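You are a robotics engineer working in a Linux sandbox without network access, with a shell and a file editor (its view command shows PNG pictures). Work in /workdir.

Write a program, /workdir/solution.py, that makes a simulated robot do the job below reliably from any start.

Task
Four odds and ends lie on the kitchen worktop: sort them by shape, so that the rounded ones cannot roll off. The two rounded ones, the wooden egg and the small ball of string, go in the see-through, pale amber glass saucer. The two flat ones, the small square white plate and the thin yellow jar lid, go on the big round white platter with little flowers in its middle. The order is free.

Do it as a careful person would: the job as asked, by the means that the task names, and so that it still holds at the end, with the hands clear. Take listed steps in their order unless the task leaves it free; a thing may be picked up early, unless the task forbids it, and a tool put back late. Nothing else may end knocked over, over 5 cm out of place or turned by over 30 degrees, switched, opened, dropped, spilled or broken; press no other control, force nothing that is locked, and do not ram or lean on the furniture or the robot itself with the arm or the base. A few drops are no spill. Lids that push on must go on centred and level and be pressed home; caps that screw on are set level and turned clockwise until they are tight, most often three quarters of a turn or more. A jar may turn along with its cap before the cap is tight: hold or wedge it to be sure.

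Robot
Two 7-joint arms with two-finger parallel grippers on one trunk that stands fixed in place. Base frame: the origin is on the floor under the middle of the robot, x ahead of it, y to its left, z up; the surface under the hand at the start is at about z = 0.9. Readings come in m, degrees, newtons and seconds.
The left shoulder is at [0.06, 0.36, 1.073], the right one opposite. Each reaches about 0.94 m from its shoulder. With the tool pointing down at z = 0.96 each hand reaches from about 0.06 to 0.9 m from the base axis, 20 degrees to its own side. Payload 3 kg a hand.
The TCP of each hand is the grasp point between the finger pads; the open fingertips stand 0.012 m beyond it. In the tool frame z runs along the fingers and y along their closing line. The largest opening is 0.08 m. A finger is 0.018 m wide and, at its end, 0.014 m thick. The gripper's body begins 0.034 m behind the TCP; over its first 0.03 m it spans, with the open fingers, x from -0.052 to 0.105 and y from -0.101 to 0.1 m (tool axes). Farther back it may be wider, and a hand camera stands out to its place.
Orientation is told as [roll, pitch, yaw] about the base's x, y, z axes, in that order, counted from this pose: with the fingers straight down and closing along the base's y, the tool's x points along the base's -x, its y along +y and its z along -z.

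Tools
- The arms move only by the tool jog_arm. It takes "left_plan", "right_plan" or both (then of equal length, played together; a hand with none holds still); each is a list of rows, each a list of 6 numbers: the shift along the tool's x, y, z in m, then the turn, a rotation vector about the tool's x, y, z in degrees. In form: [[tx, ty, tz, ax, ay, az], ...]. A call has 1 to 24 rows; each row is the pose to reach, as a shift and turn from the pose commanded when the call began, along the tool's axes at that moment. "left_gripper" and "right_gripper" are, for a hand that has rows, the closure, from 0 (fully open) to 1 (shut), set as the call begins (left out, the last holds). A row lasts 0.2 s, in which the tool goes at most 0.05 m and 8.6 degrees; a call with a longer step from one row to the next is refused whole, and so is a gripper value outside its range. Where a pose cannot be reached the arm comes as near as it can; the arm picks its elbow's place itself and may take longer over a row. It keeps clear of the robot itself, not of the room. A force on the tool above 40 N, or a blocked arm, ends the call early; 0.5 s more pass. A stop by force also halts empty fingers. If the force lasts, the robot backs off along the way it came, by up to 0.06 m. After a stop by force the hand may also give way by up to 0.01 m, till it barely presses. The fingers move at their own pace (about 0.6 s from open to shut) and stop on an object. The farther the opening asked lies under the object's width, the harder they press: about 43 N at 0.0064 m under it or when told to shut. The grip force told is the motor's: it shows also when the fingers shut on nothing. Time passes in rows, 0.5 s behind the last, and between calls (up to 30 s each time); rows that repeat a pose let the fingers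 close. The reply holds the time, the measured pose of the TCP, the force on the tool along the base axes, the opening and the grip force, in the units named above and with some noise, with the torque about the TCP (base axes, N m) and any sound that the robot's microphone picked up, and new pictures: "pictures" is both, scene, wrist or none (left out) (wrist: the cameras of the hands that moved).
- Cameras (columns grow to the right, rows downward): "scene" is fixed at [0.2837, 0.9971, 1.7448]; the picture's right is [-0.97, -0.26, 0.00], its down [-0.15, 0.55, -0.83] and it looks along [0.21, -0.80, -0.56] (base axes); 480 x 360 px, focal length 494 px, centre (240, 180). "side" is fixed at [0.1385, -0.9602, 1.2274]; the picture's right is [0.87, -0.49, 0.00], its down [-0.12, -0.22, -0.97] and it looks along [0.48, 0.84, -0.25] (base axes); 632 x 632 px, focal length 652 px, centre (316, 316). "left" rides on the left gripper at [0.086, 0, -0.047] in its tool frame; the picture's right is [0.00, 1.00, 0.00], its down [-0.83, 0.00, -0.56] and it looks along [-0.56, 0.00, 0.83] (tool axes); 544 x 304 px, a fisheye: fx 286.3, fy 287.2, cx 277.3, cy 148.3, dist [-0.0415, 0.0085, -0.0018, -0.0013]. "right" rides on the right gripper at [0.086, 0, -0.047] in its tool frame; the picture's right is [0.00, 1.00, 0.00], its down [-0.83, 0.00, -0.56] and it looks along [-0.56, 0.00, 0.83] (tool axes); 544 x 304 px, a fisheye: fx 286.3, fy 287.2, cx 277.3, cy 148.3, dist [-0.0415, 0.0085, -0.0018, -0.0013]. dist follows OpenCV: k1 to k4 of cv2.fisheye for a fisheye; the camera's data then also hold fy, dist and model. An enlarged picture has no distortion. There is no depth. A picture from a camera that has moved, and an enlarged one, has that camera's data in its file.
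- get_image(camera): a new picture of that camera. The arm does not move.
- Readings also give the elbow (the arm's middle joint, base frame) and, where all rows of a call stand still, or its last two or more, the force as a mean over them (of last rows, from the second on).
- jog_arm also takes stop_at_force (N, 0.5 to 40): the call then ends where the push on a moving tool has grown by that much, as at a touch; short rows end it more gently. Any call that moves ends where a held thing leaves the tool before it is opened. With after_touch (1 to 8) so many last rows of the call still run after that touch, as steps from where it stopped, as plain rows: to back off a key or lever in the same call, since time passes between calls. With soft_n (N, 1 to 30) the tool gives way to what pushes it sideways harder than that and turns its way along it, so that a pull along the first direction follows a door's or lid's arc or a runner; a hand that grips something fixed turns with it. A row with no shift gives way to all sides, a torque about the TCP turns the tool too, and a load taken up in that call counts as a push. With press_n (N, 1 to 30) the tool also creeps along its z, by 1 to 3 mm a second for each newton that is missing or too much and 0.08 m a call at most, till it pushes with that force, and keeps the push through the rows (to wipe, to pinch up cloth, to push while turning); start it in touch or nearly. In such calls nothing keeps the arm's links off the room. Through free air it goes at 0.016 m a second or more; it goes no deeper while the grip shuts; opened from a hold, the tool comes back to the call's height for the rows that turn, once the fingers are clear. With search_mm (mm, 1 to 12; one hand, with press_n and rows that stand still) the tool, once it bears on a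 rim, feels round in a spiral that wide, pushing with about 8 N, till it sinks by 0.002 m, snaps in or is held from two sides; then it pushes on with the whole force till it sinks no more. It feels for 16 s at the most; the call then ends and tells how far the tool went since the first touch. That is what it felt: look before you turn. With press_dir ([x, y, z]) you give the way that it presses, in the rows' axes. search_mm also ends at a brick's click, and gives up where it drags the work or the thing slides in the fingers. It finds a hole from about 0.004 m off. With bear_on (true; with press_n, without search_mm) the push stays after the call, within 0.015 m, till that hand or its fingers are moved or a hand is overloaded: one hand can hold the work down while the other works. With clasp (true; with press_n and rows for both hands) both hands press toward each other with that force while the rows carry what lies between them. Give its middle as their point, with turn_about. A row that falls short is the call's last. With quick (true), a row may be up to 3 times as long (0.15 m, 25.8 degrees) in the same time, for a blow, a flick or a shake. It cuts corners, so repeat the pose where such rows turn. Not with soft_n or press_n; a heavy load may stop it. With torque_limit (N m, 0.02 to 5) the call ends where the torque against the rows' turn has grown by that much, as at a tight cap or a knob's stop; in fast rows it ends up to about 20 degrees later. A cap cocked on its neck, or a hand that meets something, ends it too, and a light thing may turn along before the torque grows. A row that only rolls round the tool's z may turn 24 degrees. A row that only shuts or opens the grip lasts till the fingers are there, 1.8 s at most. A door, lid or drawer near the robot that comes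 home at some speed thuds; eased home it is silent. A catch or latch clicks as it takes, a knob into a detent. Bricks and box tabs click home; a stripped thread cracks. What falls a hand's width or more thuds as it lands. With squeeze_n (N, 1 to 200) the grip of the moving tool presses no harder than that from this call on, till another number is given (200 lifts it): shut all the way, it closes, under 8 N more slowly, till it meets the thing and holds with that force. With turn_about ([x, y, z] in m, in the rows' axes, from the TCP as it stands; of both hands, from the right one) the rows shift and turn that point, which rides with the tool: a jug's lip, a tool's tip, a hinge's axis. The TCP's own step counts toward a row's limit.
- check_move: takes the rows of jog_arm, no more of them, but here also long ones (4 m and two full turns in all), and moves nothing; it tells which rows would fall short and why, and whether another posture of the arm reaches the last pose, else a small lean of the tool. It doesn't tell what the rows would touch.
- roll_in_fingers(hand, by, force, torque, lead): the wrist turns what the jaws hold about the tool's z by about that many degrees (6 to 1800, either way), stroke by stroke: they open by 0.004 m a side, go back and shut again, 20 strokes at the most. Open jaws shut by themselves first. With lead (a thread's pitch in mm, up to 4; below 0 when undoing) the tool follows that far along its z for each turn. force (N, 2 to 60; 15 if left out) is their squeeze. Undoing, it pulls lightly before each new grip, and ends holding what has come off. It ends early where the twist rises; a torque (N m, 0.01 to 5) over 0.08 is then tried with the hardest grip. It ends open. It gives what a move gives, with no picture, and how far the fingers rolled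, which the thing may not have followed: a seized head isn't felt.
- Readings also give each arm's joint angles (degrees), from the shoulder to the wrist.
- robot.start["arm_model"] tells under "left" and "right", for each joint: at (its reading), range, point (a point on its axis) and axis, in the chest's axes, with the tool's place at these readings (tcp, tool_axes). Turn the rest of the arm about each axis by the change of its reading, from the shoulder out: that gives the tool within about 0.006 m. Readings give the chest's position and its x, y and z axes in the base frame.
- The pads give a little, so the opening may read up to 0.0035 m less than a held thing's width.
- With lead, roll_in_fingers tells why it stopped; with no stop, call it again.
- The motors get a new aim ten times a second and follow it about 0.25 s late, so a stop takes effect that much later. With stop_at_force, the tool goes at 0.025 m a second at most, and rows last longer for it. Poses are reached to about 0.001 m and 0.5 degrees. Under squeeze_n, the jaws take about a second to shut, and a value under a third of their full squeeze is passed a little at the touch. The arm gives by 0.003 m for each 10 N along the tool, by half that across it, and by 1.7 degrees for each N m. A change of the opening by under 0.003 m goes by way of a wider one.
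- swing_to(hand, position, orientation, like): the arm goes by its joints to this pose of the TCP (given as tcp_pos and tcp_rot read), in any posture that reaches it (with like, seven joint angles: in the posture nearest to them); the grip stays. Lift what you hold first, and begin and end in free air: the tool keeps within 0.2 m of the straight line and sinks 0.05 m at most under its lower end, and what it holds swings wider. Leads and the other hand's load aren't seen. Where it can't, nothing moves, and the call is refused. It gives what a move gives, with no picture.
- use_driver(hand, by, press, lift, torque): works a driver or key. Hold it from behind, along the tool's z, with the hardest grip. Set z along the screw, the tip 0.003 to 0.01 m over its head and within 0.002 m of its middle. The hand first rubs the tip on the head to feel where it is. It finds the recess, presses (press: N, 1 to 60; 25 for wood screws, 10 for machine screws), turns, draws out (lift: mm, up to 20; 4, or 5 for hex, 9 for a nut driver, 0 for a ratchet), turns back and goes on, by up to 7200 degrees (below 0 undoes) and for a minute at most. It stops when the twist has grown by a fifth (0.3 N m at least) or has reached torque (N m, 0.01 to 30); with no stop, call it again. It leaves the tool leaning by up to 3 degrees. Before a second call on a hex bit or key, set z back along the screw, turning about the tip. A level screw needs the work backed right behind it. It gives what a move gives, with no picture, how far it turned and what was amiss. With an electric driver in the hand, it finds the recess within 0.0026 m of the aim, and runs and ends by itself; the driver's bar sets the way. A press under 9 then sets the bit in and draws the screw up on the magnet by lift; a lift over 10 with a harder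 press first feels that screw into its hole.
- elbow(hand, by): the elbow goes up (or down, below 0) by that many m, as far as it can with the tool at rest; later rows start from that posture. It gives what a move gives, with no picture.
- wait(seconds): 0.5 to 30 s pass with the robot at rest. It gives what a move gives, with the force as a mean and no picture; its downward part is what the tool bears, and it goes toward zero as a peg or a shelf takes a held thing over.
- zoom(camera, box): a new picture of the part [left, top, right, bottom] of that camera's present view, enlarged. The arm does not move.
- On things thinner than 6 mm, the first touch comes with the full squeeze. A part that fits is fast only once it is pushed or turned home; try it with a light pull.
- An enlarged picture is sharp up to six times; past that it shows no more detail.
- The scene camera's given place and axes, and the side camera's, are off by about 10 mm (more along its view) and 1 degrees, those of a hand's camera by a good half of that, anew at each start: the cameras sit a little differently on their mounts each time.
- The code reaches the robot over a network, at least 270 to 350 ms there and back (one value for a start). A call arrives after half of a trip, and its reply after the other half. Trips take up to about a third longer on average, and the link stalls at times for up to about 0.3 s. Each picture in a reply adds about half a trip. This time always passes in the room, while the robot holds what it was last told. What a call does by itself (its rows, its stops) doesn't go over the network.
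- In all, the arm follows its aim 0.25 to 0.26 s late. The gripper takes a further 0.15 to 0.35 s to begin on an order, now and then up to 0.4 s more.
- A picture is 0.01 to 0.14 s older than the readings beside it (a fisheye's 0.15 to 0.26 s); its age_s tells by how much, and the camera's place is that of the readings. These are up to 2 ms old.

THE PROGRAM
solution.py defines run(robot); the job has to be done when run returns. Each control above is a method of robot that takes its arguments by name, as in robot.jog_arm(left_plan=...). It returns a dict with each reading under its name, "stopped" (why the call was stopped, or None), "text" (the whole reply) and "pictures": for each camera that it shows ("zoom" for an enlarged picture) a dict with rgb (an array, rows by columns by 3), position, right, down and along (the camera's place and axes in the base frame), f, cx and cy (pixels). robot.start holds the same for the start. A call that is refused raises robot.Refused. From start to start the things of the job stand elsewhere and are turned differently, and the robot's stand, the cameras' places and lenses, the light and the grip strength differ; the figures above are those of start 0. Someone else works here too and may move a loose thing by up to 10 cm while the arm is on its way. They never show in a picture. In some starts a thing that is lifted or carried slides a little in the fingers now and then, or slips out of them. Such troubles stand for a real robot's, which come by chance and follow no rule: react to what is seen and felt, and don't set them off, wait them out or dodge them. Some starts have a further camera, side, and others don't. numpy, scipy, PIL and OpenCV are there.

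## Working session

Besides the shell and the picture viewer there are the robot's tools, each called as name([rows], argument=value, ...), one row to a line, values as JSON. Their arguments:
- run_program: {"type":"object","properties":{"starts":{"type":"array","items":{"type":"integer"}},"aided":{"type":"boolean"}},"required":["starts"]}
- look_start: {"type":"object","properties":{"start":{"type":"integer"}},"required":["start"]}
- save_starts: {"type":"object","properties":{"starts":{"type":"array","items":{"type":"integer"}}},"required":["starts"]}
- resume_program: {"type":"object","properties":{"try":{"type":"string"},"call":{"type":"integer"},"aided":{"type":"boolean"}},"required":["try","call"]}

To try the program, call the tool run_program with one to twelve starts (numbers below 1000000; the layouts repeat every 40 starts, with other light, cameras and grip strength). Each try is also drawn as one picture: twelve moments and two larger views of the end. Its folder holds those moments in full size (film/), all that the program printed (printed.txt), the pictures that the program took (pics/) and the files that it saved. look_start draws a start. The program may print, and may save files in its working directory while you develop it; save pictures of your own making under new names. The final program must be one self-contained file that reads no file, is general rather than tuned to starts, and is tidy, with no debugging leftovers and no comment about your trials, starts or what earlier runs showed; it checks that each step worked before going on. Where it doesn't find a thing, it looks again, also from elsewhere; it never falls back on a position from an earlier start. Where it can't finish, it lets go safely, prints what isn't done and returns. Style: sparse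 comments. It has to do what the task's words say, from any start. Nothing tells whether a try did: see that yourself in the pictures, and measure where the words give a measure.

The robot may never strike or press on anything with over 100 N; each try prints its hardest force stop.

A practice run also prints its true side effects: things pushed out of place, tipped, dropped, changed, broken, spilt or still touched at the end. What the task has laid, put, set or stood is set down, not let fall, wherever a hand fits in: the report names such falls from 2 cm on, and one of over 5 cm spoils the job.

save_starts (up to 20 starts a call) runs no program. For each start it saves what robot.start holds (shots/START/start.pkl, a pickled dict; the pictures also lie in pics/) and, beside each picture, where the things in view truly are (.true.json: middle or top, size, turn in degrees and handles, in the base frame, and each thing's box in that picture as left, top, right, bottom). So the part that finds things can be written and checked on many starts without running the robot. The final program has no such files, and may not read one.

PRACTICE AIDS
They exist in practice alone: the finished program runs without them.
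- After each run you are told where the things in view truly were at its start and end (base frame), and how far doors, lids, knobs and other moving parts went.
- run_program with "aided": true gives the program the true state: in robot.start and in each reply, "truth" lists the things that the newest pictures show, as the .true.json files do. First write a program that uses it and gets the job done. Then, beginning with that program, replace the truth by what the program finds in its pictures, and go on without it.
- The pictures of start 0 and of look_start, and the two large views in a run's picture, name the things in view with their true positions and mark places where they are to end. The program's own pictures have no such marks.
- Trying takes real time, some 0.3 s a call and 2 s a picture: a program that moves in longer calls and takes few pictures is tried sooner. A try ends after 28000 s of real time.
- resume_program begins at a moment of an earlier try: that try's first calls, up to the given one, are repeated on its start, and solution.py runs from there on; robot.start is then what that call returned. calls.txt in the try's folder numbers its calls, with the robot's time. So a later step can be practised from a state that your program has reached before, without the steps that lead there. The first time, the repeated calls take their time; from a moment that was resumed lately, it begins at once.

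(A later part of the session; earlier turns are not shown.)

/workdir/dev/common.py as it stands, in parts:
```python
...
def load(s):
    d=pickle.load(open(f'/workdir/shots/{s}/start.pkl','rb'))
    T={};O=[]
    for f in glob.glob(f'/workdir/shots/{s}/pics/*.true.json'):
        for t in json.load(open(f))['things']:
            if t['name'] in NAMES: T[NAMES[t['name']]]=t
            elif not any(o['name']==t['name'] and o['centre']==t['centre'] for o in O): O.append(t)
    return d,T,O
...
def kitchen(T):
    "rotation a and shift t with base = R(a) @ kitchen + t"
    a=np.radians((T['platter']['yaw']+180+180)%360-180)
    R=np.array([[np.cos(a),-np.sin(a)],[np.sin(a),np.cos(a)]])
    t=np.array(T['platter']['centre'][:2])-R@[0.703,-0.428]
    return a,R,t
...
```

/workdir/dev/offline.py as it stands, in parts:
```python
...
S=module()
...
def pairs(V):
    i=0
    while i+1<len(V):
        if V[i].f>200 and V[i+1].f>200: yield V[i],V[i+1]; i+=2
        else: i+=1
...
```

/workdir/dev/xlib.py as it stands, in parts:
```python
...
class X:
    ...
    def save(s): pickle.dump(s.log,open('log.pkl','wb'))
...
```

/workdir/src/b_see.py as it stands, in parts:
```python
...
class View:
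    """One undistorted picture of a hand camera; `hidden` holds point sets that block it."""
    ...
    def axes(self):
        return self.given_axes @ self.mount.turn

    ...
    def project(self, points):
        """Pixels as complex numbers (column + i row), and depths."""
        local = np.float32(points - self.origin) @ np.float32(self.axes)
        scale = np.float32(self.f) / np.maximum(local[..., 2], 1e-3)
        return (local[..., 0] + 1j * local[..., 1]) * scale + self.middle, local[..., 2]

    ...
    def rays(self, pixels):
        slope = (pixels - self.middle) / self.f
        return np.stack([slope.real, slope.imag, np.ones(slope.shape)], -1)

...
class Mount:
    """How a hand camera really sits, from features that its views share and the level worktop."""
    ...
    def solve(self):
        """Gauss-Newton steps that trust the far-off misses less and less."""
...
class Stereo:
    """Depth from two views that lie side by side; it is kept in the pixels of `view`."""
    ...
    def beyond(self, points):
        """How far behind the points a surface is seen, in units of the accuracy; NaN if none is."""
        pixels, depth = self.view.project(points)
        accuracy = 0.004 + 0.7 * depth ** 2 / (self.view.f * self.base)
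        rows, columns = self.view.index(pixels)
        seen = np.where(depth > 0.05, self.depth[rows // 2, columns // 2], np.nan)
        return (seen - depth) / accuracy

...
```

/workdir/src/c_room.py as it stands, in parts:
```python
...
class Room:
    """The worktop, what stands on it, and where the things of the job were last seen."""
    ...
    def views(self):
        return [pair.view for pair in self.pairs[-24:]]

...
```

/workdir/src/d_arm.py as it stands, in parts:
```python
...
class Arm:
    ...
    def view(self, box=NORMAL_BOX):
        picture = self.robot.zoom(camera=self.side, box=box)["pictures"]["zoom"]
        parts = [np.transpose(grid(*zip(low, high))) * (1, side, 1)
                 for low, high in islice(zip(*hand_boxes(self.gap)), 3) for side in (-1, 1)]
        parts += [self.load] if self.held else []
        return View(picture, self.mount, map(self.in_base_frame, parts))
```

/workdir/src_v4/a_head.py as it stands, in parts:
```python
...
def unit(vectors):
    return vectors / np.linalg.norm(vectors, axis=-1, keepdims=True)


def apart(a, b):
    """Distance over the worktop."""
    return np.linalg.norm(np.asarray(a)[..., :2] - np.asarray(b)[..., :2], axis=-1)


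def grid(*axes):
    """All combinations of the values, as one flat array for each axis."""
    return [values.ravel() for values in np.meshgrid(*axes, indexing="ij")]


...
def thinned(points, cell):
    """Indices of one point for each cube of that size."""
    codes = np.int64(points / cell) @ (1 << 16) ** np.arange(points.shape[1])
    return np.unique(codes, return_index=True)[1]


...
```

```bash
cd /workdir && grep -n "pick.*egg" -A10 runs/012_start45/trace.txt | sed 's/ tint \[[^]]*\]//' | cut -c1-200; echo; for d in runs/01[0-2]_*; do echo $d $(grep -E "^pick|left the tool|not in the fing" $d/trace.txt | grep -v "^   #" | awk '/^pick/{printf "%s ", $6} /SETBACK/{printf "<SLIP> "}'); done
```

```text
89:pick @108 t235.0 right wooden egg [0.762, -0.236, 0.922] [-5.0, 0.0, 0.0] gap 0.061 clear 0.025
90-  detect egg* v[32] 0.98 [0.762, -0.236] | 0.30 [0.81, -0.274] err [-1.0, 0.0] 0.7s
91-   #110 t240.1 r n14 [0.7629, -0.2368, 0.9212] [0.2, 0.0, -5.1] gap 0.0612 0.0 F [0.3, 0.1, -0.8] {'t_force': 3.5} 
92-   #111 t242.5 r n3 [0.7629, -0.2367, 0.9212] [0.2, 0.0, -5.1] gap 0.0414 26.2 F [0.7, 0.0, 0.0] {'gripper': 1.0} 
93-   #112 t244.6 r n6 [0.7632, -0.2377, 0.9658] [0.2, 0.0, -5.1] gap 0.0412 26.1 F [-0.1, 0.1, 0.1]  
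94-   #114 t248.7 r n15 [0.7318, -0.0959, 0.9676] [0.2, 0.1, -5.2] gap 0.0004 0.0 F [0.9, 1.5, -0.2]  stopped in row 11 (right hand): the held thing left the tool; the commanded pose is now the measur
95-let_go @114 t248.7 
96-   #115 t250.1 r n3 [0.7314, -0.0978, 0.9679] [0.1, 0.0, -5.3] gap 0.0004 0.2 F [0.2, -0.2, -0.5] {'gripper': 1.0} 
97-SETBACK the right arm did not get through: stopped in row 11 (right hand): the held thing left the tool; the commanded pose is now the measured one
98-transfer @115 t250.1 wooden egg level 0.8998 l[0.4, 3.0, -7.9] r[-0.7, 1.9, -0.5]
99-   #117 t254.6 r n16 [0.7678, -0.0854, 1.0192] [0.1, 0.1, 61.1] gap 0.0004 0.0 F [-0.8, 0.2, -0.1]  
--
112:pick @133 t289.6 right wooden egg [0.701, -0.267, 0.922] [-39.0, 0.0, 0.0] gap 0.061 clear 0.025
113-  detect egg* v[39] 1.08 [0.7, -0.266] | 0.35 [0.72, -0.293] err [-1.0, -0.0] 0.5s
114-   #135 t294.4 r n14 [0.7024, -0.2664, 0.9211] [-0.1, 0.1, -39.0] gap 0.0609 0.0 F [-0.2, -0.6, 0.3] {'t_force': 3.5} 
115-   #136 t296.8 r n3 [0.7022, -0.2665, 0.9212] [-0.1, 0.1, -39.1] gap 0.0395 25.8 F [-0.3, 0.7, 0.7] {'gripper': 1.0} 
116-   #137 t299.4 r n6 [0.7008, -0.2671, 0.9689] [-0.1, 0.1, -39.0] gap 0.0001 19.6 F [0.4, -0.2, -0.5]  stopped in row 6 (right hand): the held thing left the tool; the commanded pose is now the mea
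117-SETBACK the right arm did not get through: stopped in row 6 (right hand): the held thing left the tool; the commanded pose is now the measured one
118-let_go @137 t299.4 
119-   #138 t300.9 r n3 [0.7008, -0.2671, 0.969] [-0.1, 0.1, -39.0] gap 0.0001 25.5 F [0.6, -0.3, 0.7] {'gripper': 1.0} 
120-transfer @138 t300.9 ball of string level 0.8998 l[0.4, 3.0, -7.9] r[-0.7, 1.9, -0.5]
121-   #140 t304.8 r n13 [0.8372, -0.273, 1.0504] [0.1, -11.8, 8.4] gap 0.0001 25.5 F [-0.3, 1.5, -0.3]  
122-   #142 t307.0 r n4 [0.8298, -0.2229, 1.0512] [0.0, -11.8, 8.4] gap 0.0001 25.8 F [0.5, -0.2, 0.4]  
--
150:pick @171 t365.6 right wooden egg [0.713, -0.252, 0.922] [-5.0, 0.0, 0.0] gap 0.061 clear 0.025
151-  detect egg* v[48] 1.06 [0.713, -0.251] | 0.32 [0.706, -0.304] err [0.0, -0.0] 0.8s
152-   #173 t370.7 r n14 [0.7137, -0.2517, 0.921] [0.0, -0.2, -5.2] gap 0.0615 0.1 F [-0.6, -0.2, -0.4] {'t_force': 3.5} 
153-   #174 t372.7 r n3 [0.7138, -0.2517, 0.921] [0.0, -0.2, -5.2] gap 0.0425 26.0 F [-0.5, -0.1, 0.2] {'gripper': 1.0} 
154-   #175 t374.7 r n6 [0.7138, -0.2512, 0.9671] [0.0, -0.2, -5.2] gap 0.0425 25.8 F [-0.4, 0.0, -0.1]  
155-   #177 t379.1 r n15 [0.7006, -0.0642, 0.9686] [-0.3, 0.0, -4.9] gap 0.0001 0.2 F [-0.2, -0.7, -0.1]  stopped in row 14 (right hand): the held thing left the tool; the commanded pose is now the me
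156-let_go @177 t379.1 
157-   #178 t380.6 r n3 [0.7003, -0.0638, 0.9686] [-0.3, 0.0, -4.9] gap 0.0001 20.4 F [0.3, -0.5, -0.1] {'gripper': 1.0} 
158-SETBACK the right arm did not get through: stopped in row 14 (right hand): the held thing left the tool; the commanded pose is now the measured one
159-transfer @178 t380.6 wooden egg level 0.8998 l[0.4, 3.0, -7.9] r[-0.7, 1.9, -0.5]
160-   #180 t383.7 r n9 [0.7384, -0.0727, 1.0191] [0.0, 0.0, 24.7] gap 0.0001 20.9 F [-0.4, 0.1, -0.6]  

runs/010_start11 plate lid <SLIP> lid egg of
runs/010_start37 plate lid egg of <SLIP> of
runs/011_start40 plate <SLIP> plate lid lid egg of
runs/011_start48 plate lid lid egg of
runs/011_start50
runs/011_start53 plate <SLIP> lid lid lid lid egg <SLIP> egg of
runs/011_start56 plate lid lid egg of
runs/011_start62 plate lid egg of
runs/011_start64 plate lid egg of
runs/011_start72 plate lid lid egg of of of of of
runs/012_start112 plate <SLIP> plate lid lid egg of
runs/012_start41 plate lid egg <SLIP> egg of
runs/012_start42 plate lid <SLIP> lid lid egg of
runs/012_start45 plate lid egg <SLIP> egg <SLIP> of egg <SLIP>
runs/012_start46 plate lid egg of
runs/012_start49 plate lid lid egg egg <SLIP> of egg
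runs/012_start50 plate lid lid egg of
runs/012_start75 plate lid lid egg ofgrep: runs/011_start50/trace.txt: No such file or directory
```

View /workdir/runs/012_start112/film/10_378s.png

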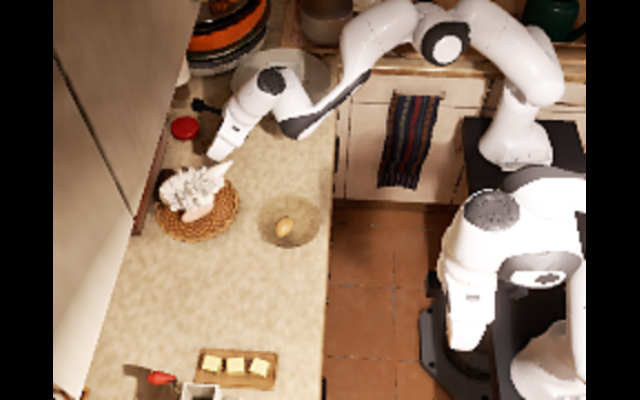

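View /workdir/runs/012_start112/film/11_437s.png

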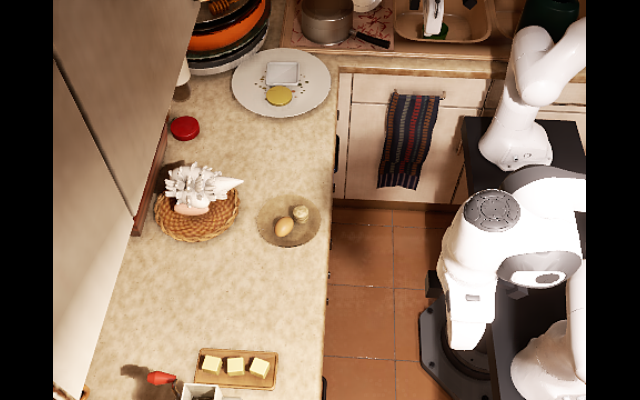

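```bash
cd /workdir && cat dev/offline.py; cat dev/t_v3.py; cat dev/t_plan.py; cat dev/mkdata.py; cat dev/show.py
```

```text
import sys,pickle,time,glob,types
sys.path.insert(0,'/workdir/dev')
import numpy as np
from common import load,kitchen
def module():
    m=types.ModuleType('sol'); sys.modules['sol']=m
    exec(compile(''.join(open(f).read() for f in sorted(glob.glob('/workdir/src/*.py'))),'sol','exec'),m.__dict__)
    return m
S=module()
KIND=dict(egg=S.EGG,ball=S.BALL,lid=S.LID,tray=S.PLATE,saucer=S.SAUCER,platter=S.PLATTER)
class Fake:
    class Refused(Exception): pass
    def __init__(s,start): s.start=start
    def check_move(s,**k): return dict(text='every row is in reach')
def job(start,cloud='/workdir/runs/007_start0/log.pkl'):
    d,T,O=load(start)
    a,R,t=kitchen(T)
    J=S.Job(Fake(d))
    c=pickle.load(open(cloud,'rb'))['clutter'].astype(float)
    c[:,:2]=c[:,:2]@R.T+t
    J.room.raised=c
    g=np.mgrid[0.52:1.13:0.004,-0.8:0.8:0.004].reshape(2,-1).T
    J.room.points=np.c_[g@R.T+t,np.full(len(g),0.9)]
    for k in ('platter','saucer','tray','lid','ball','egg'):
        J.room.note(KIND[k],np.r_[T[k]['centre'][:2],0.9,np.radians(T[k]['yaw']),0,0])
    return J,T
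import cv2
def views(run,mounts=None):
    "rebuild the logged views with fresh mounts"
    L=pickle.load(open(f'/workdir/runs/{run}/log.pkl','rb'))
    M=mounts or {h:S.Mount() for h in S.HANDS}
    V=[]
    for i,v in enumerate(L['views']):
        rgb=cv2.imdecode(v['png'],1); a=v['axes']
        w=S.View(dict(rgb=rgb,f=v['f'],cx=v['middle'].real+.5,cy=v['middle'].imag+.5,right=a[:,0],down=a[:,1],along=a[:,2],position=v['origin']),M[v['hand']],[])
        w.open=np.unpackbits(v['open'])[:w.open.size].reshape(w.open.shape)>0
        w.hand,w.truth,w.id,w.call=v['hand'],v['truth'],i,v['call']
        V.append(w)
    return L,V,M
def pairs(V):
    i=0
    while i+1<len(V):
        if V[i].f>200 and V[i+1].f>200: yield V[i],V[i+1]; i+=2
        else: i+=1
def plot(c,spots,name,extra=None):
    img=np.full((750,1700,3),255,np.uint8)
    c=c[np.argsort(c[:,2])]
    cols=cv2.applyColorMap(np.uint8(np.clip((c[:,2:]-0.9)/0.25*255,0,255)),cv2.COLORMAP_JET)[:,0].tolist()
    for p,col in zip(c,cols): cv2.circle(img,(int((0.85-p[1])*1000),int((1.2-p[0])*1000)),2,col,-1)
    for k,s in spots.items():
        f=S.footprint(k,s); cv2.polylines(img,[np.int32(np.c_[(0.85-f[:,1])*1000,(1.2-f[:,0])*1000])],True,(0,0,0),1)
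    cv2.imwrite(name,cv2.resize(img,None,fx=.7,fy=.7,interpolation=cv2.INTER_AREA))
"replay logged pairs through Job.guess / recognise"
import sys; sys.path.insert(0,'/workdir/dev')
from mkdata import *
r=lambda a,n=3:np.round(np.asarray(a,float),n).tolist()
for run in sys.argv[1:]:
    start=int(run.split('start')[1])%40
    d,T,O=load(start); J=S.Job(Fake(d))
    L,V,M=views(run); t0=time.process_time()
    P=list(pairs(V))
    for n,(a,b) in enumerate(P[:26]):
        pr=M[a.hand].stereo([a,b]); J.room.add(pr,np.array([[9.,9,9]]))
        high=a.given_origin[2]>1.17
        if high and (n+1==len(P) or P[n+1][0].given_origin[2]<1.17) and n<12:
            out=[]
            for k in (*S.DISHES,*S.GOALS):
                t=time.process_time()
                f=J.sightings(k,J.room.views(),J.reachable()); ts=true_spot(b.truth,k)
                out.append(f"   {k.name:15s} "+' | '.join(f"{v:.2f}{'*' if v>k.sure else ''} e{S.apart(s,ts)*1000:.0f}" for v,s in f[:4])+f' {time.process_time()-t:.1f}s')
                if f and f[0][0]>k.sure: J.room.note(k,f[0][1])
            print(run,'survey after',n+1,'pairs'); print('\n'.join(out),flush=True)
        elif not high:
            out=[]
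            for k in (*S.DISHES,*S.GOALS):
                ts=true_spot(b.truth,k)
                if ts is None: continue
                px,dep=a.project(ts[None,:3])
                if abs(px[0]-a.middle)>a.f*0.75 or dep[0]<0: continue
                if k in S.DISHES: ts[2]=0.9; J.room.spots[k]=ts
                places=S.disc(ts,0.13,0.003)
                off=S.cKDTree(np.vstack([J.reachable(),ts[:2]])).query(places)[0]>0.01
                f=J.sightings(k,[a,b],places[~off])
                out.append(f"{k.name.split()[-1]} "+','.join(f"{v:.2f}{'*' if v>k.sure else ''}e{S.apart(s,ts)*1000:.0f}" for v,s in f[:2]))
            print('  pair',a.id,b.id,' ; '.join(out),flush=True)
    print(run,'cpu',round(time.process_time()-t0))
import sys; sys.path.insert(0,'/workdir/dev')
from offline import *
r=lambda a,n=3:np.round(a,n).tolist()
verbose='-v' in sys.argv
cloud=[a for a in sys.argv[1:] if a.endswith('.pkl')]
for s in [int(a) for a in sys.argv[1:] if a.isdigit()] or range(40):
    J,T=job(s,*cloud)
    J.room.raised=S.solid(J.room.raised,0.9)
    t0=time.process_time(); out=[]
    for a in J.arms: a.pose=a.home
    todo=list(S.GOALS); fails=0
    while todo and fails<3:
        k=todo[0]
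        ok=False
        for arm,g,helper in S.islice(J.plans(k),10):
            arm.pose=arm.home; arm.reading=dict(arm.reading); arm.reading[arm.side+'_finger_gap']=g.gap
            if J.space(arm).route(S.backed(g.pose,S.APPROACH)): ok=True; break
        if not ok:
            out.append(f'NO {k.name}'); todo.append(todo.pop(0)); fails+=1; continue
        c=J.space(arm,k).clearance(g.pose[None],g.gap)[0]
        ax=S.rotation(g.pose)
        arm.held,arm.load=k,(S.surface(k,g.spot)-g.pose[:3])@ax
        arm.pose=S.shifted(g.pose,S.CARRY*ax[:,2]/ax[2,2])
        sp=J.space(arm); way=None
        for pose,spot in S.islice(J.destinations(sp,g,helper),12):
            way=sp.route(S.shifted(pose,S.UP*(0.9+S.CARRY-spot[2])))
            if way: break
        arm.held=arm.load=None
        if not way:
            out.append(f'NOWAY {k.name}'); todo.append(todo.pop(0)); fails+=1; continue
        c2=sp.clearance(pose[None],g.release_gap)[0]
        hi=max(w[2] for w in way)-arm.pose[2]
        _a,_R,_t=kitchen(T); kx=((S.between([arm.pose,*way],0.01,5)[:,:2]-_t)@_R)[:,0]; edge=kx.min()-0.52; bend=len(way)>3 or S.apart(way[0],arm.pose)>0.001
        J.room.note(k,spot)
        lean=np.linalg.norm(g.hold[4:])
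        out.append(f"{k.name.split()[0][:3]}:{arm.side[0]}{'*' if helper else ''} y{g.pose[3]:.0f} l{lean:.0f} c{c*1000:.0f}/{c2*1000:.0f}"+(f" up{hi*1000:.0f}" if hi>0.005 else '')+(f" BEND e{edge*1000:.0f}" if bend else '')+(f" l{np.linalg.norm(pose[4:]):.0f}" if abs(np.linalg.norm(pose[4:])-lean)>1 else '')+(f" {r(spot[:2]-(0 if helper else J.room.spots[S.GOALS[k]][:2]))}" if verbose else ''))
        if not helper: todo.pop(0)
    print(s,' | '.join(out),f'{time.process_time()-t0:.1f}s',flush=True)
"rebuild all stereo pairs of runs with the present calibration code; cache them"
import sys; sys.path.insert(0,'/workdir/dev')
from offline import *
NAME={S.EGG:'darning egg',S.BALL:'small ball of kitchen string',S.LID:'spare jar lid',S.PLATE:'pulp tray',S.SAUCER:'amber glass saucer',S.PLATTER:'floral cake platter'}
def true_spot(T,k):
    t=T.get(NAME[k])
    return None if t is None else np.r_[t['centre'][:2],t['centre'][2]-k.height/2,np.radians(t.get('yaw',0)),0,0]
def replay(run,limit=40):
    "yields (room, views, pair) as the program would have had them"
    L,V,M=views(run); room=S.Room()
    for n,(a,b) in enumerate(pairs(V)):
        if n>=limit: break
        pr=M[a.hand].stereo([a,b]); room.add(pr,np.array([[9.,9,9]]))
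        for d in S.DISHES:
            s=true_spot(b.truth,d)
            if s is not None: s[2]=0.9; room.spots[d]=s
        yield room,[a,b],pr
"python3 dev/show.py RUN out.png [-c CROP] ids... : logged views with detections (green best, red others) and truth (blue)"
import sys; sys.path.insert(0,'/workdir/dev')
from offline import *
run,out=sys.argv[1:3]; args=sys.argv[3:]; size=400
if args[0]=='-s': size=int(args[1]); args=args[2:]
L,V,M=views(run); K={k.name:k for k in KIND.values()}
ims=[]
for a in args:
    i=int(a.rstrip('n')); v=V[i]; v.mount.shift,v.mount.turn=L['views'][i]['shift'],L['views'][i]['turn']
    im=cv2.resize(v.rgb[...,::-1],None,fx=2,fy=2,interpolation=cv2.INTER_CUBIC)
    for d in L['det']:
        if i in d['views'] and len(d['views'])<3 and not a.endswith('n'):
            v.mount.shift,v.mount.turn=d['mounts'][0]
            for n,(val,s) in enumerate(d['found'][:2]):
                if val<0.25: continue
                px,_=v.project(S.outline(K[d['kind']],s[None],v.origin,48)[0]); px=px*2+.5+.5j
                col=(0,255,0) if n==0 else (0,0,255)
                for p in px: cv2.circle(im,(int(p.real),int(p.imag)),2,col,-1)
                cv2.putText(im,f"{d['kind'].split()[-1]} {val:.2f}",(int(px[12*n].real),int(px[12*n].imag)),0,0.9,col,2)
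    cv2.putText(im,str(i),(10,40),0,1.3,(255,255,0),3)
    ims.append(cv2.resize(im,(size,size),interpolation=cv2.INTER_AREA))
n=min(len(ims),max(1,1600//size))
while len(ims)%n: ims.append(ims[0]*0)
cv2.imwrite(out,np.vstack([np.hstack(ims[i:i+n]) for i in range(0,len(ims),n)]))
```

```bash
cd /workdir && python3 dev/show.py 012_start112 view/a.png -s 520 8n 10n 36n 38n 39n 41n 42n 43n 44n && grep -v "^   #" runs/012_start112/trace.txt | sed 's/ tint \[[^]]*\]//' | cut -c1-120 | tail -32
```

```text
  detect platter* v[31] 0.61 [0.754, -0.441] err [1.0, -13.0] 0.2s
set_down @120 t267.8 [0.754, -0.371, 0.92] [84.0, 0.0, 0.0] spot [0.754, -0.371, 0.906, 1.047, 0.0, 0.0] clear 0.013
inspect @123 t276.5 platter
  detect platter* v[32, 33] 1.13 [0.754, -0.428] err [1.0, -0.0] 0.5s
  detect plate* v[32, 33] 1.01 [0.753, -0.467] | 0.40 [0.907, -0.508] err [-1.0, 0.0] 3.0s
  detect lid* v[32, 33] 1.05 [0.755, -0.371] | 0.04 [0.844, -0.463] err [1.0, -1.0] 0.5s
inspect @128 t284.6 glass saucer
  detect saucer v[34, 35] 0.77 [0.684, 0.068] err [0.0, -1.0] 0.5s
transfer @133 t298.8 wooden egg level 0.8999 l[-2.8, 2.2, -0.5] r[1.3, 3.2, 2.1]
  detect egg v[36, 37] 0.74 [0.802, -0.214] | 0.64 [0.928, -0.154] err [0.0, -1.0] 2.2s
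pick @141 t321.6 right wooden egg [0.802, -0.214, 0.922] [62.0, 0.0, 0.0] gap 0.061 clear 0.025
  detect egg* v[38] 1.00 [0.802, -0.214] | 0.58 [0.8, -0.238] err [-0.0, -1.0] 0.6s
  detect saucer* v[39] 0.80 [0.685, 0.069] | 0.22 [0.714, -0.008] err [1.0, 0.0] 0.3s
set_down @148 t338.2 [0.694, 0.091, 0.927] [62.0, 0.0, 0.0] spot [0.694, 0.091, 0.905, 1.076, 0.0, 0.0] clear 0.009
inspect @151 t347.3 glass saucer
  detect saucer* v[40, 41] 0.98 [0.684, 0.068] err [0.0, -1.0] 0.4s
  detect egg* v[40, 41] 1.03 [0.694, 0.091] | 0.27 [0.704, 0.062] err [0.0, -1.0] 1.9s
transfer @156 t352.6 ball of string level 0.8998 l[-2.8, 2.2, -0.5] r[1.3, 3.2, 2.1]
  detect string v[42, 43] 0.85 [0.922, -0.156] | 0.12 [0.9, -0.123] err [-1.0, -1.0] 0.7s
pick @165 t378.3 right ball of string [0.922, -0.156, 0.923] [171.0, -6.0, -36.0] gap 0.059 clear 0.015
  detect string* v[44] 0.87 [0.925, -0.157] | 0.29 [0.945, -0.161] err [2.0, -2.0] 0.3s
  detect saucer* v[45] 0.64 [0.685, 0.069] | 0.26 [0.626, -0.001] err [1.0, -0.0] 0.2s
set_down @172 t393.8 [0.652, 0.055, 0.928] [201.0, 13.0, -34.0] spot [0.652, 0.055, 0.905, 0.524, 0.0, 0.0] clear 0.008
inspect @175 t402.5 glass saucer
  detect saucer* v[46, 47] 0.97 [0.684, 0.068] err [0.0, -1.0] 0.4s
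  detect egg* v[46, 47] 0.93 [0.694, 0.091] | 0.22 [0.733, 0.052] err [0.0, -1.0] 1.5s
  detect string* v[46, 47] 0.88 [0.656, 0.054] | 0.18 [0.704, 0.01] err [-0.0, -1.0] 0.3s
inspect @181 t415.0 platter
  detect platter* v[48, 49] 1.09 [0.753, -0.428] err [0.0, -0.0] 0.3s
  detect plate* v[48, 49] 1.02 [0.753, -0.466] | 0.35 [0.812, -0.596] err [-1.0, 1.0] 2.8s
  detect lid* v[48, 49] 1.05 [0.754, -0.371] | 0.06 [0.779, -0.604] err [0.0, -1.0] 0.4s
END cpu 103 views 50 calls 188 t 436.7
```

View /workdir/view/a.png

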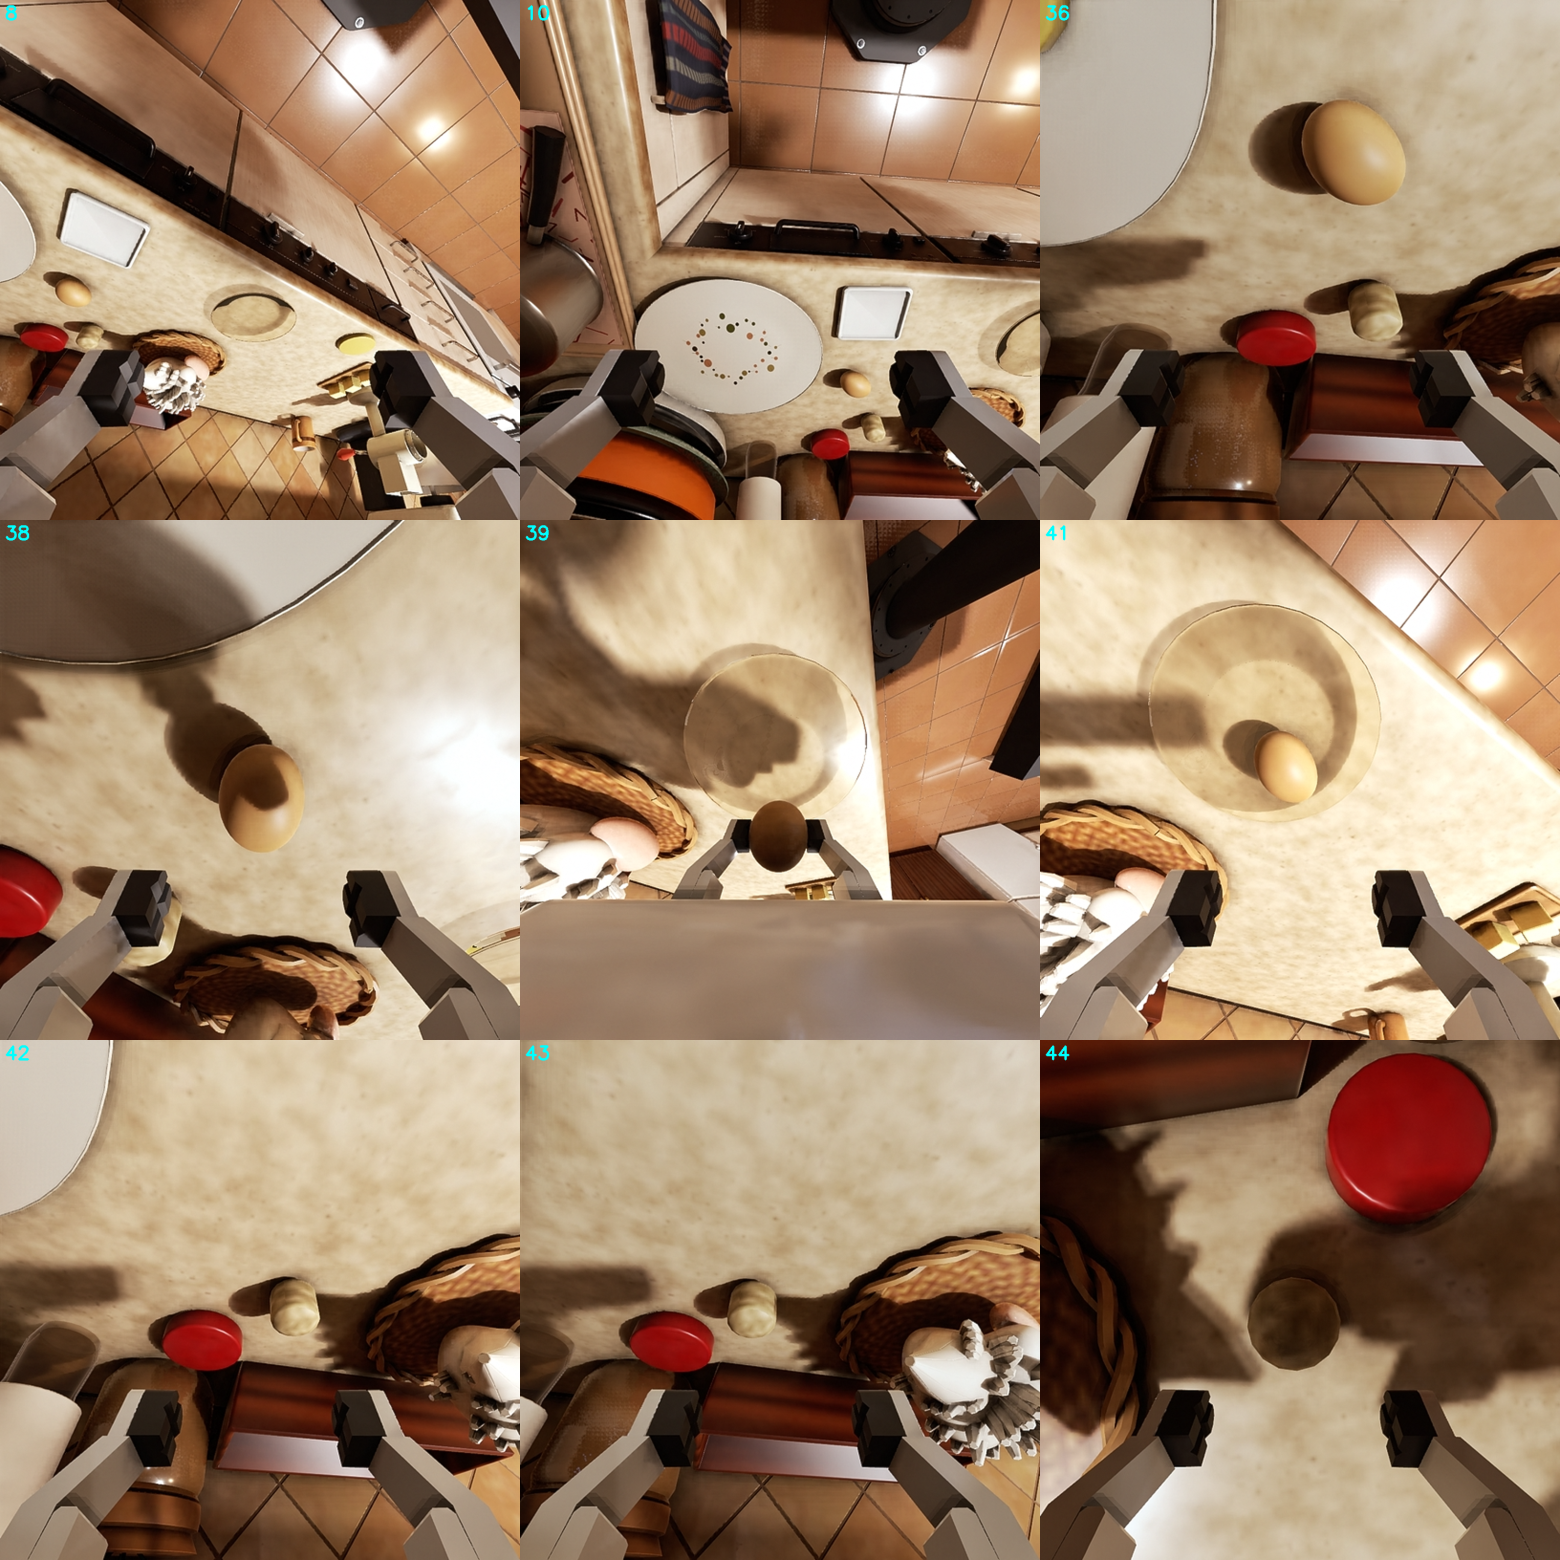

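```bash
cd /workdir && cat dev/common.py; cat > dev/mkrooms.py <<'EOF'
"cache the stereo pairs (depth only) of runs, with the mounts they ended with"
import sys; sys.path.insert(0,'/workdir/dev')
from mkdata import *
import os
os.makedirs('/workdir/dev/cache',exist_ok=True)
for run in sys.argv[1:]:
    L,V,M=views(run); room=S.Room(); out=[]
    for h in M: M[h].shift,M[h].turn=L['mounts'][h]
    for a,b in pairs(V):
        pr=S.Stereo(a,b); v=pr.view
        pts=pr.points; keep=np.flatnonzero((pts[:,2]>0.87)&(pts[:,2]<1.4)&(S.apart(pts,(0,0))<1.25))
        out.append(dict(id=v.id,call=v.call,hand=v.hand,f=v.f,middle=v.middle,axes=v.axes,origin=v.origin,depth=np.float16(pr.depth),base=pr.base,shape=v.open.shape,local=pr.local[keep[S.thinned(pts[keep],0.004)]],truth=v.truth))
    pickle.dump(out,open(f'/workdir/dev/cache/{run}.pkl','wb')); print(run,len(out),V[0].f,V[0].open.shape,flush=True)
EOF
(python3 dev/mkrooms.py 012_start112 011_start72 012_start50 012_start75 010_start11 011_start62 012_start42 012_start46 > /tmp/a.log 2>&1 &) ; python3 dev/mkrooms.py 011_start40 011_start48 011_start53 011_start56 011_start64 012_start41 012_start45 012_start49 010_start37; sleep 5; cat /tmp/a.log; du -sh dev/cache
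```

```text
import pickle, json, glob, numpy as np
NAMES={'darning egg':'egg','amber glass saucer':'saucer','small ball of kitchen string':'ball','pulp tray':'tray','floral cake platter':'platter','spare jar lid':'lid'}
def load(s):
    d=pickle.load(open(f'/workdir/shots/{s}/start.pkl','rb'))
    T={};O=[]
    for f in glob.glob(f'/workdir/shots/{s}/pics/*.true.json'):
        for t in json.load(open(f))['things']:
            if t['name'] in NAMES: T[NAMES[t['name']]]=t
            elif not any(o['name']==t['name'] and o['centre']==t['centre'] for o in O): O.append(t)
    return d,T,O
import cv2
def kitchen(T):
    "rotation a and shift t with base = R(a) @ kitchen + t"
    a=np.radians((T['platter']['yaw']+180+180)%360-180)
    R=np.array([[np.cos(a),-np.sin(a)],[np.sin(a),np.cos(a)]])
    t=np.array(T['platter']['centre'][:2])-R@[0.703,-0.428]
    return a,R,t
def project(p,X):
    d=np.asarray(X)-p['position']
    x,y,z=d@p['right'],d@p['down'],d@p['along']
    if p.get('model')=='fisheye':
        r=np.hypot(x,y)+1e-12; th=np.arctan2(r,z); k=p['dist']
        s=th*(1+k[0]*th**2+k[1]*th**4+k[2]*th**6+k[3]*th**8)/r
        s=np.where(th<1.3,s,1e4)
        return np.stack([p['cx']+p['f']*x*s,p['cy']+p['fy']*y*s],-1)
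    z=np.where(z>0,z,1e-6)
    return np.stack([p['cx']+p['f']*x/z,p['cy']+p.get('fy',p['f'])*y/z],-1)
def top(p,z,xr,yr,res,R=np.eye(2),t=np.zeros(2)):
    xs=np.arange(xr[1],xr[0],-res); ys=np.arange(yr[1],yr[0],-res)
    X,Y=np.meshgrid(xs,ys,indexing='ij')
    P=np.stack([X,Y],-1)@R.T+t
    uv=project(p,np.dstack([P,np.full(X.shape,z)])).astype(np.float32)
    return cv2.remap(p['rgb'],uv[...,0],uv[...,1],cv2.INTER_LINEAR)
011_start40 24 290.1 (544, 544)
011_start48 21 290.1 (544, 544)
011_start53 27 290.1 (544, 544)
011_start56 19 290.1 (544, 544)
011_start64 18 290.1 (544, 544)
012_start41 19 290.1 (544, 544)
012_start45 24 290.1 (544, 544)
012_start49 23 290.1 (544, 544)
010_start37 28 290.1 (544, 544)
012_start112 22 290.1 (544, 544)
011_start72 25 290.1 (544, 544)
012_start50 21 290.1 (544, 544)
012_start75 21 290.1 (544, 544)
010_start11 19 290.1 (544, 544)
011_start62 20 290.1 (544, 544)
012_start42 20 290.1 (544, 544)
012_start46 17 290.1 (544, 544)
95M	dev/cache
```

```bash
cd /workdir && cat > dev/cached.py <<'EOF'
import sys; sys.path.insert(0,'/workdir/dev')
from mkdata import *
def cached(run):
    out=[]
    for d in pickle.load(open(f'/workdir/dev/cache/{run}.pkl','rb')):
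        v=S.View.__new__(S.View); v.f,v.middle,v.given_axes,v.given_origin=d['f'],d['middle'],d['axes'],d['origin']
        v.mount=S.Mount(); v.open=np.ones(d['shape'],bool); v.id,v.call,v.hand,v.truth=d['id'],d['call'],d['hand'],d['truth']
        p=S.Stereo.__new__(S.Stereo); p.view,p.base,p.depth,p.local=v,d['base'],np.float32(d['depth']),d['local']; v.pair=p
        out.append(p)
    return out
def frame(run):
    d,T,O=load(int(run.split('start')[1])%40); a,R,t=kitchen(T)
    R3=np.eye(3); R3[:2,:2]=R
    return R3,np.r_[t,0],O
def three(clouds,c,scale=2000,size=520):
    "clouds: list of (points, colour or None)"
    ims=[]
    for (u,v,su,sv) in ((1,0,-1,-1),(1,2,-1,-1),(0,2,1,-1)):
        im=np.full((size,size,3),255,np.uint8)
        for P,col in clouds:
            P=P[(abs(P-c)<size/2/scale).all(1)]
            if not len(P): continue
            P=P[np.argsort(P[:,2])]
            cols=cv2.applyColorMap(np.uint8(np.clip((P[:,2:]-0.9)/0.16*255,0,255)),cv2.COLORMAP_JET)[:,0].tolist() if col is None else [col]*len(P)
            for p,k in zip(P,cols): cv2.circle(im,(int(size/2+su*(p[u]-c[u])*scale),int(size/2+sv*(p[v]-c[v])*scale)),2,k,-1)
        ims.append(im)
    return np.hstack(ims)
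EOF
cat > dev/t_hull.py <<'EOF'
from cached import *
import os
G=np.transpose(S.grid(np.arange(0.72,1.0,0.004),np.arange(-0.16,0.16,0.004),np.arange(0.915,1.09,0.004)))
free=np.zeros(len(G)); hit=np.zeros(len(G))
for f in sorted(glob.glob('/workdir/dev/cache/01*.pkl')):
    run=os.path.basename(f)[:-4]; R,t,O=frame(run)
    sh=[o for o in O if 'conch' in o['name']]
    print(run,[(np.round((np.array(o['centre'])-t)@R,3).tolist(),o['yaw'],o['size']) for o in sh][:1])
    P=G@R.T+t
    for p in cached(run):
        if run=='012_start112' and p.view.id>44: continue
        b=p.beyond(P); free+=b>1.5; hit+=abs(b)<0.6
np.savez('/workdir/dev/cache/hull.npz',G=G,free=free,hit=hit)
ref=G[(hit>=3)&(free<0.5*hit)]
np.save('/workdir/dev/cache/shell.npy',ref)
c=np.array([0.86,0.0,0.97])
cv2.imwrite('/workdir/view/a.png',np.vstack([three([(ref,None)],c,1700),three([(G[free<=2],None)],c,1700)]))
EOF
cd dev && python3 t_hull.py
```

```text
010_start11 []
010_start37 []
011_start40 []
011_start48 []
011_start53 []
011_start56 []
011_start62 []
011_start64 []
011_start72 []
012_start112 []
012_start41 []
012_start42 []
012_start45 []
012_start46 []
012_start49 []
012_start50 []
012_start75 []
```

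View /workdir/view/a.png

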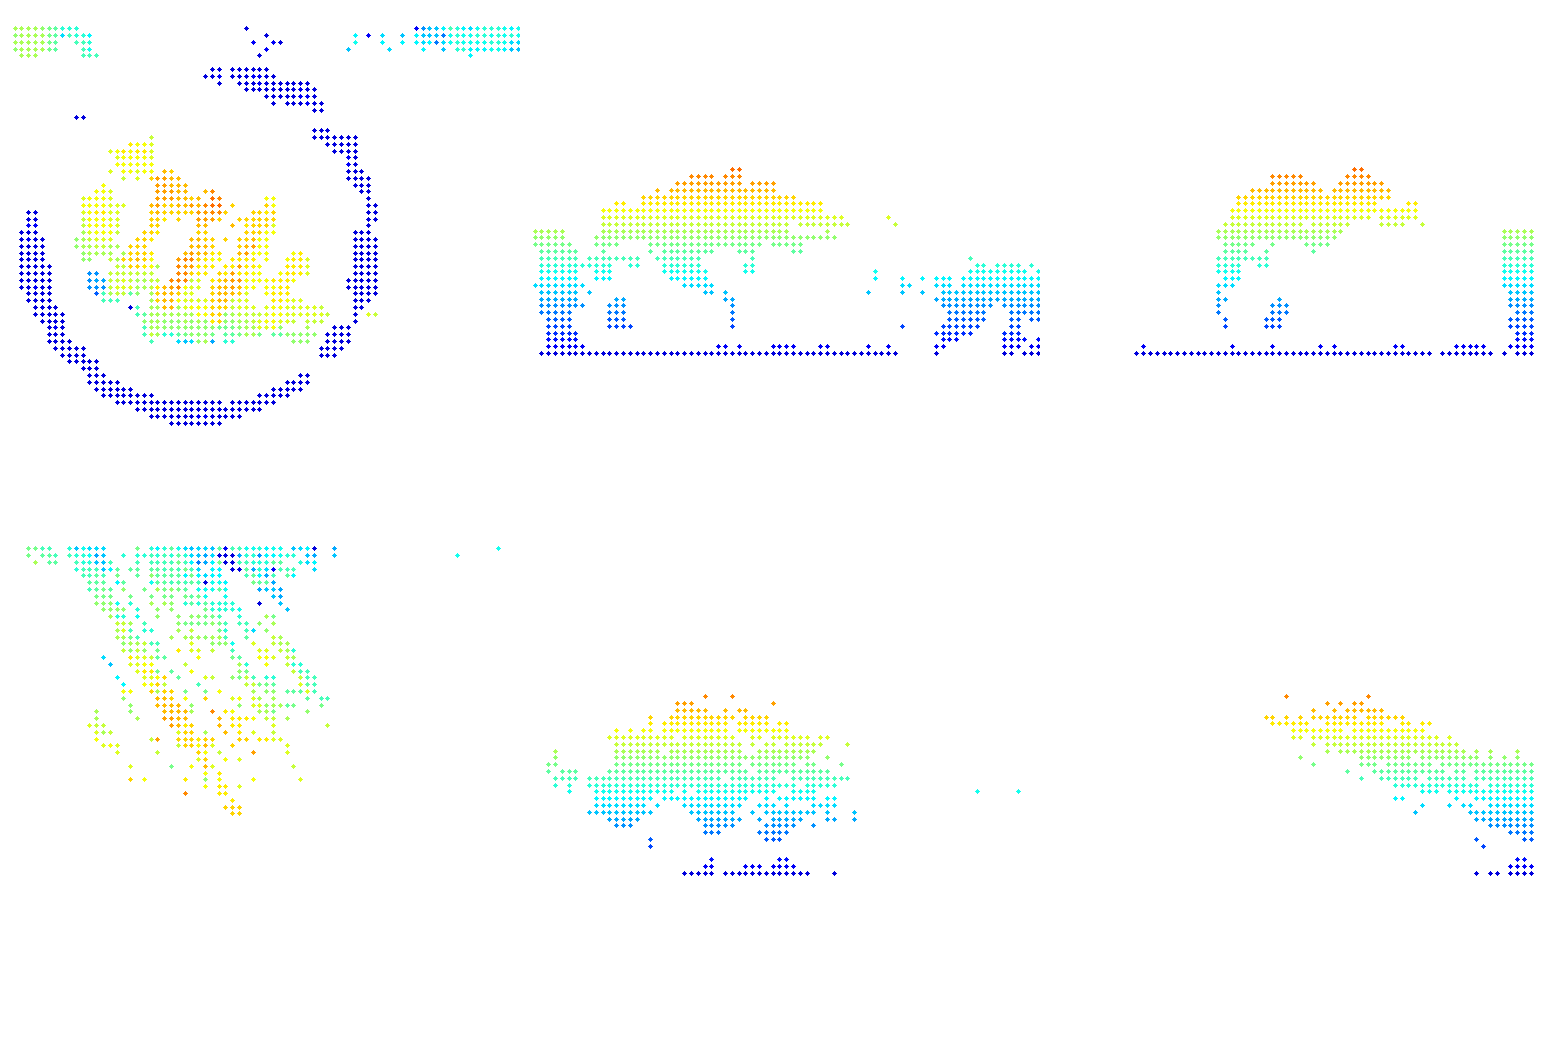

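```bash
cd /workdir && cat > dev/t_tip.py <<'EOF'
from cached import *
tip=np.array([float(a) for a in sys.argv[1:4]]); ims=[]
for run in sys.argv[4:]:
    R,t,O=frame(run); L,V,M=views(run)
    for h in M: M[h].shift,M[h].turn=L['mounts'][h]
    P=R@tip+t
    for v in V:
        px,d=v.project(P[None]); x,y=px[0].real,px[0].imag
        if d[0]>0.05 and 30<x<514 and 30<y<514 and v.open[int(y),int(x)] and np.linalg.norm(P-v.origin)<0.45 and v.f>200:
            s=0.06*v.f/d[0]; A=np.array([[100/s,0,100-100/s*x],[0,100/s,100-100/s*y]])
            im=cv2.warpAffine(v.rgb[...,::-1],A,(200,200),flags=cv2.INTER_CUBIC)
            cv2.circle(im,(100,100),3,(0,0,255),-1); cv2.putText(im,f"{run[9:]}:{v.id} {np.linalg.norm(P-v.origin):.2f}",(2,14),0,0.5,(255,0,0),2)
            ims.append(im)
ims=ims[:40]
while len(ims)%8: ims.append(ims[0]*0)
cv2.imwrite('/workdir/view/a.png',np.vstack([np.hstack(ims[i:i+8]) for i in range(0,len(ims),8)]))
EOF
cd dev && python3 t_tip.py 0.825 -0.075 0.995 012_start112 011_start72 012_start50 010_start37
```

```text
(no output)
```

View /workdir/view/a.png

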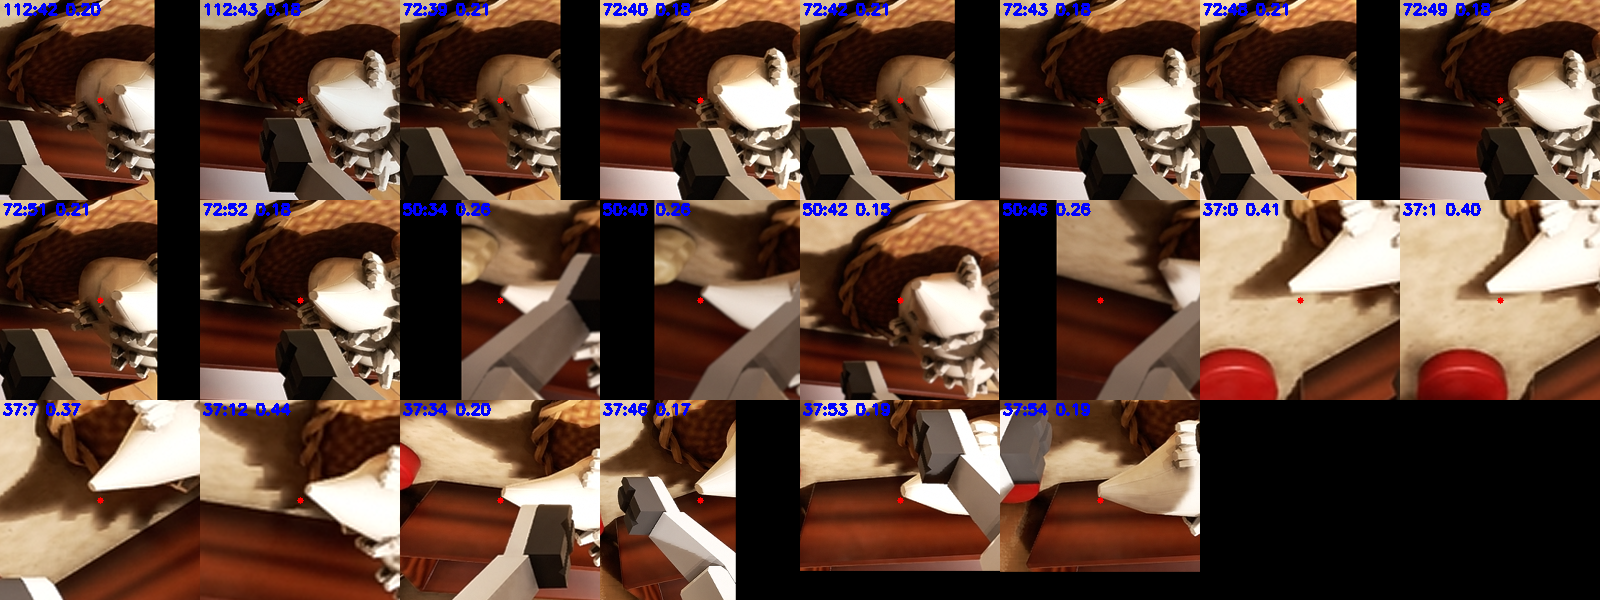

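```bash
cd /workdir/dev && cat > t_tri.py <<'EOF'
from cached import *
guess=np.array([0.825,-0.075,0.995])
obs={'012_start112':{42:(120,90),43:(114,91)},'010_start37':{0:(91,88),7:(92,87),12:(109,89),34:(104,93),53:(105,93),46:(99,89)},'012_start50':{34:(105,89),42:(122,87)}}
A=np.zeros((3,3)); b=np.zeros(3)
for run,o in obs.items():
    R,t,O=frame(run); L,V,M=views(run)
    for h in M: M[h].shift,M[h].turn=L['mounts'][h]
    for i,(u,w) in o.items():
        v=V[i]; px,d=v.project((R@guess+t)[None]); s=0.06*v.f/d[0]
        ray=S.unit(v.rays(px+(u-100+1j*(w-100))*s/100)[0]@v.axes.T)@R; e=(v.origin-t)@R
        Q=np.eye(3)-np.outer(ray,ray); A+=Q; b+=Q@e
print(np.linalg.solve(A,b).round(4))
EOF
python3 t_tri.py; grep -il conch ../runs/*/* 2>/dev/null | head; grep -h -o '"name": "[^"]*"' ../shots/32/pics/*.true.json | sort | uniq -c
```

```text
[ 0.8119 -0.0725  0.9959]
      4 "name": "amber glass saucer"
      8 "name": "cheese cube"
      4 "name": "darning egg"
      4 "name": "floral cake platter"
      4 "name": "honey dipper"
      4 "name": "pulp tray"
      4 "name": "small ball of kitchen string"
      4 "name": "small cheese board"
      4 "name": "spare jar lid"
      4 "name": "upturned steel saucepan"
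      4 "name": "washing machine programme dial"
      4 "name": "washing machine spin dial"
      4 "name": "washing machine start button"
      4 "name": "washing machine temperature dial"
```

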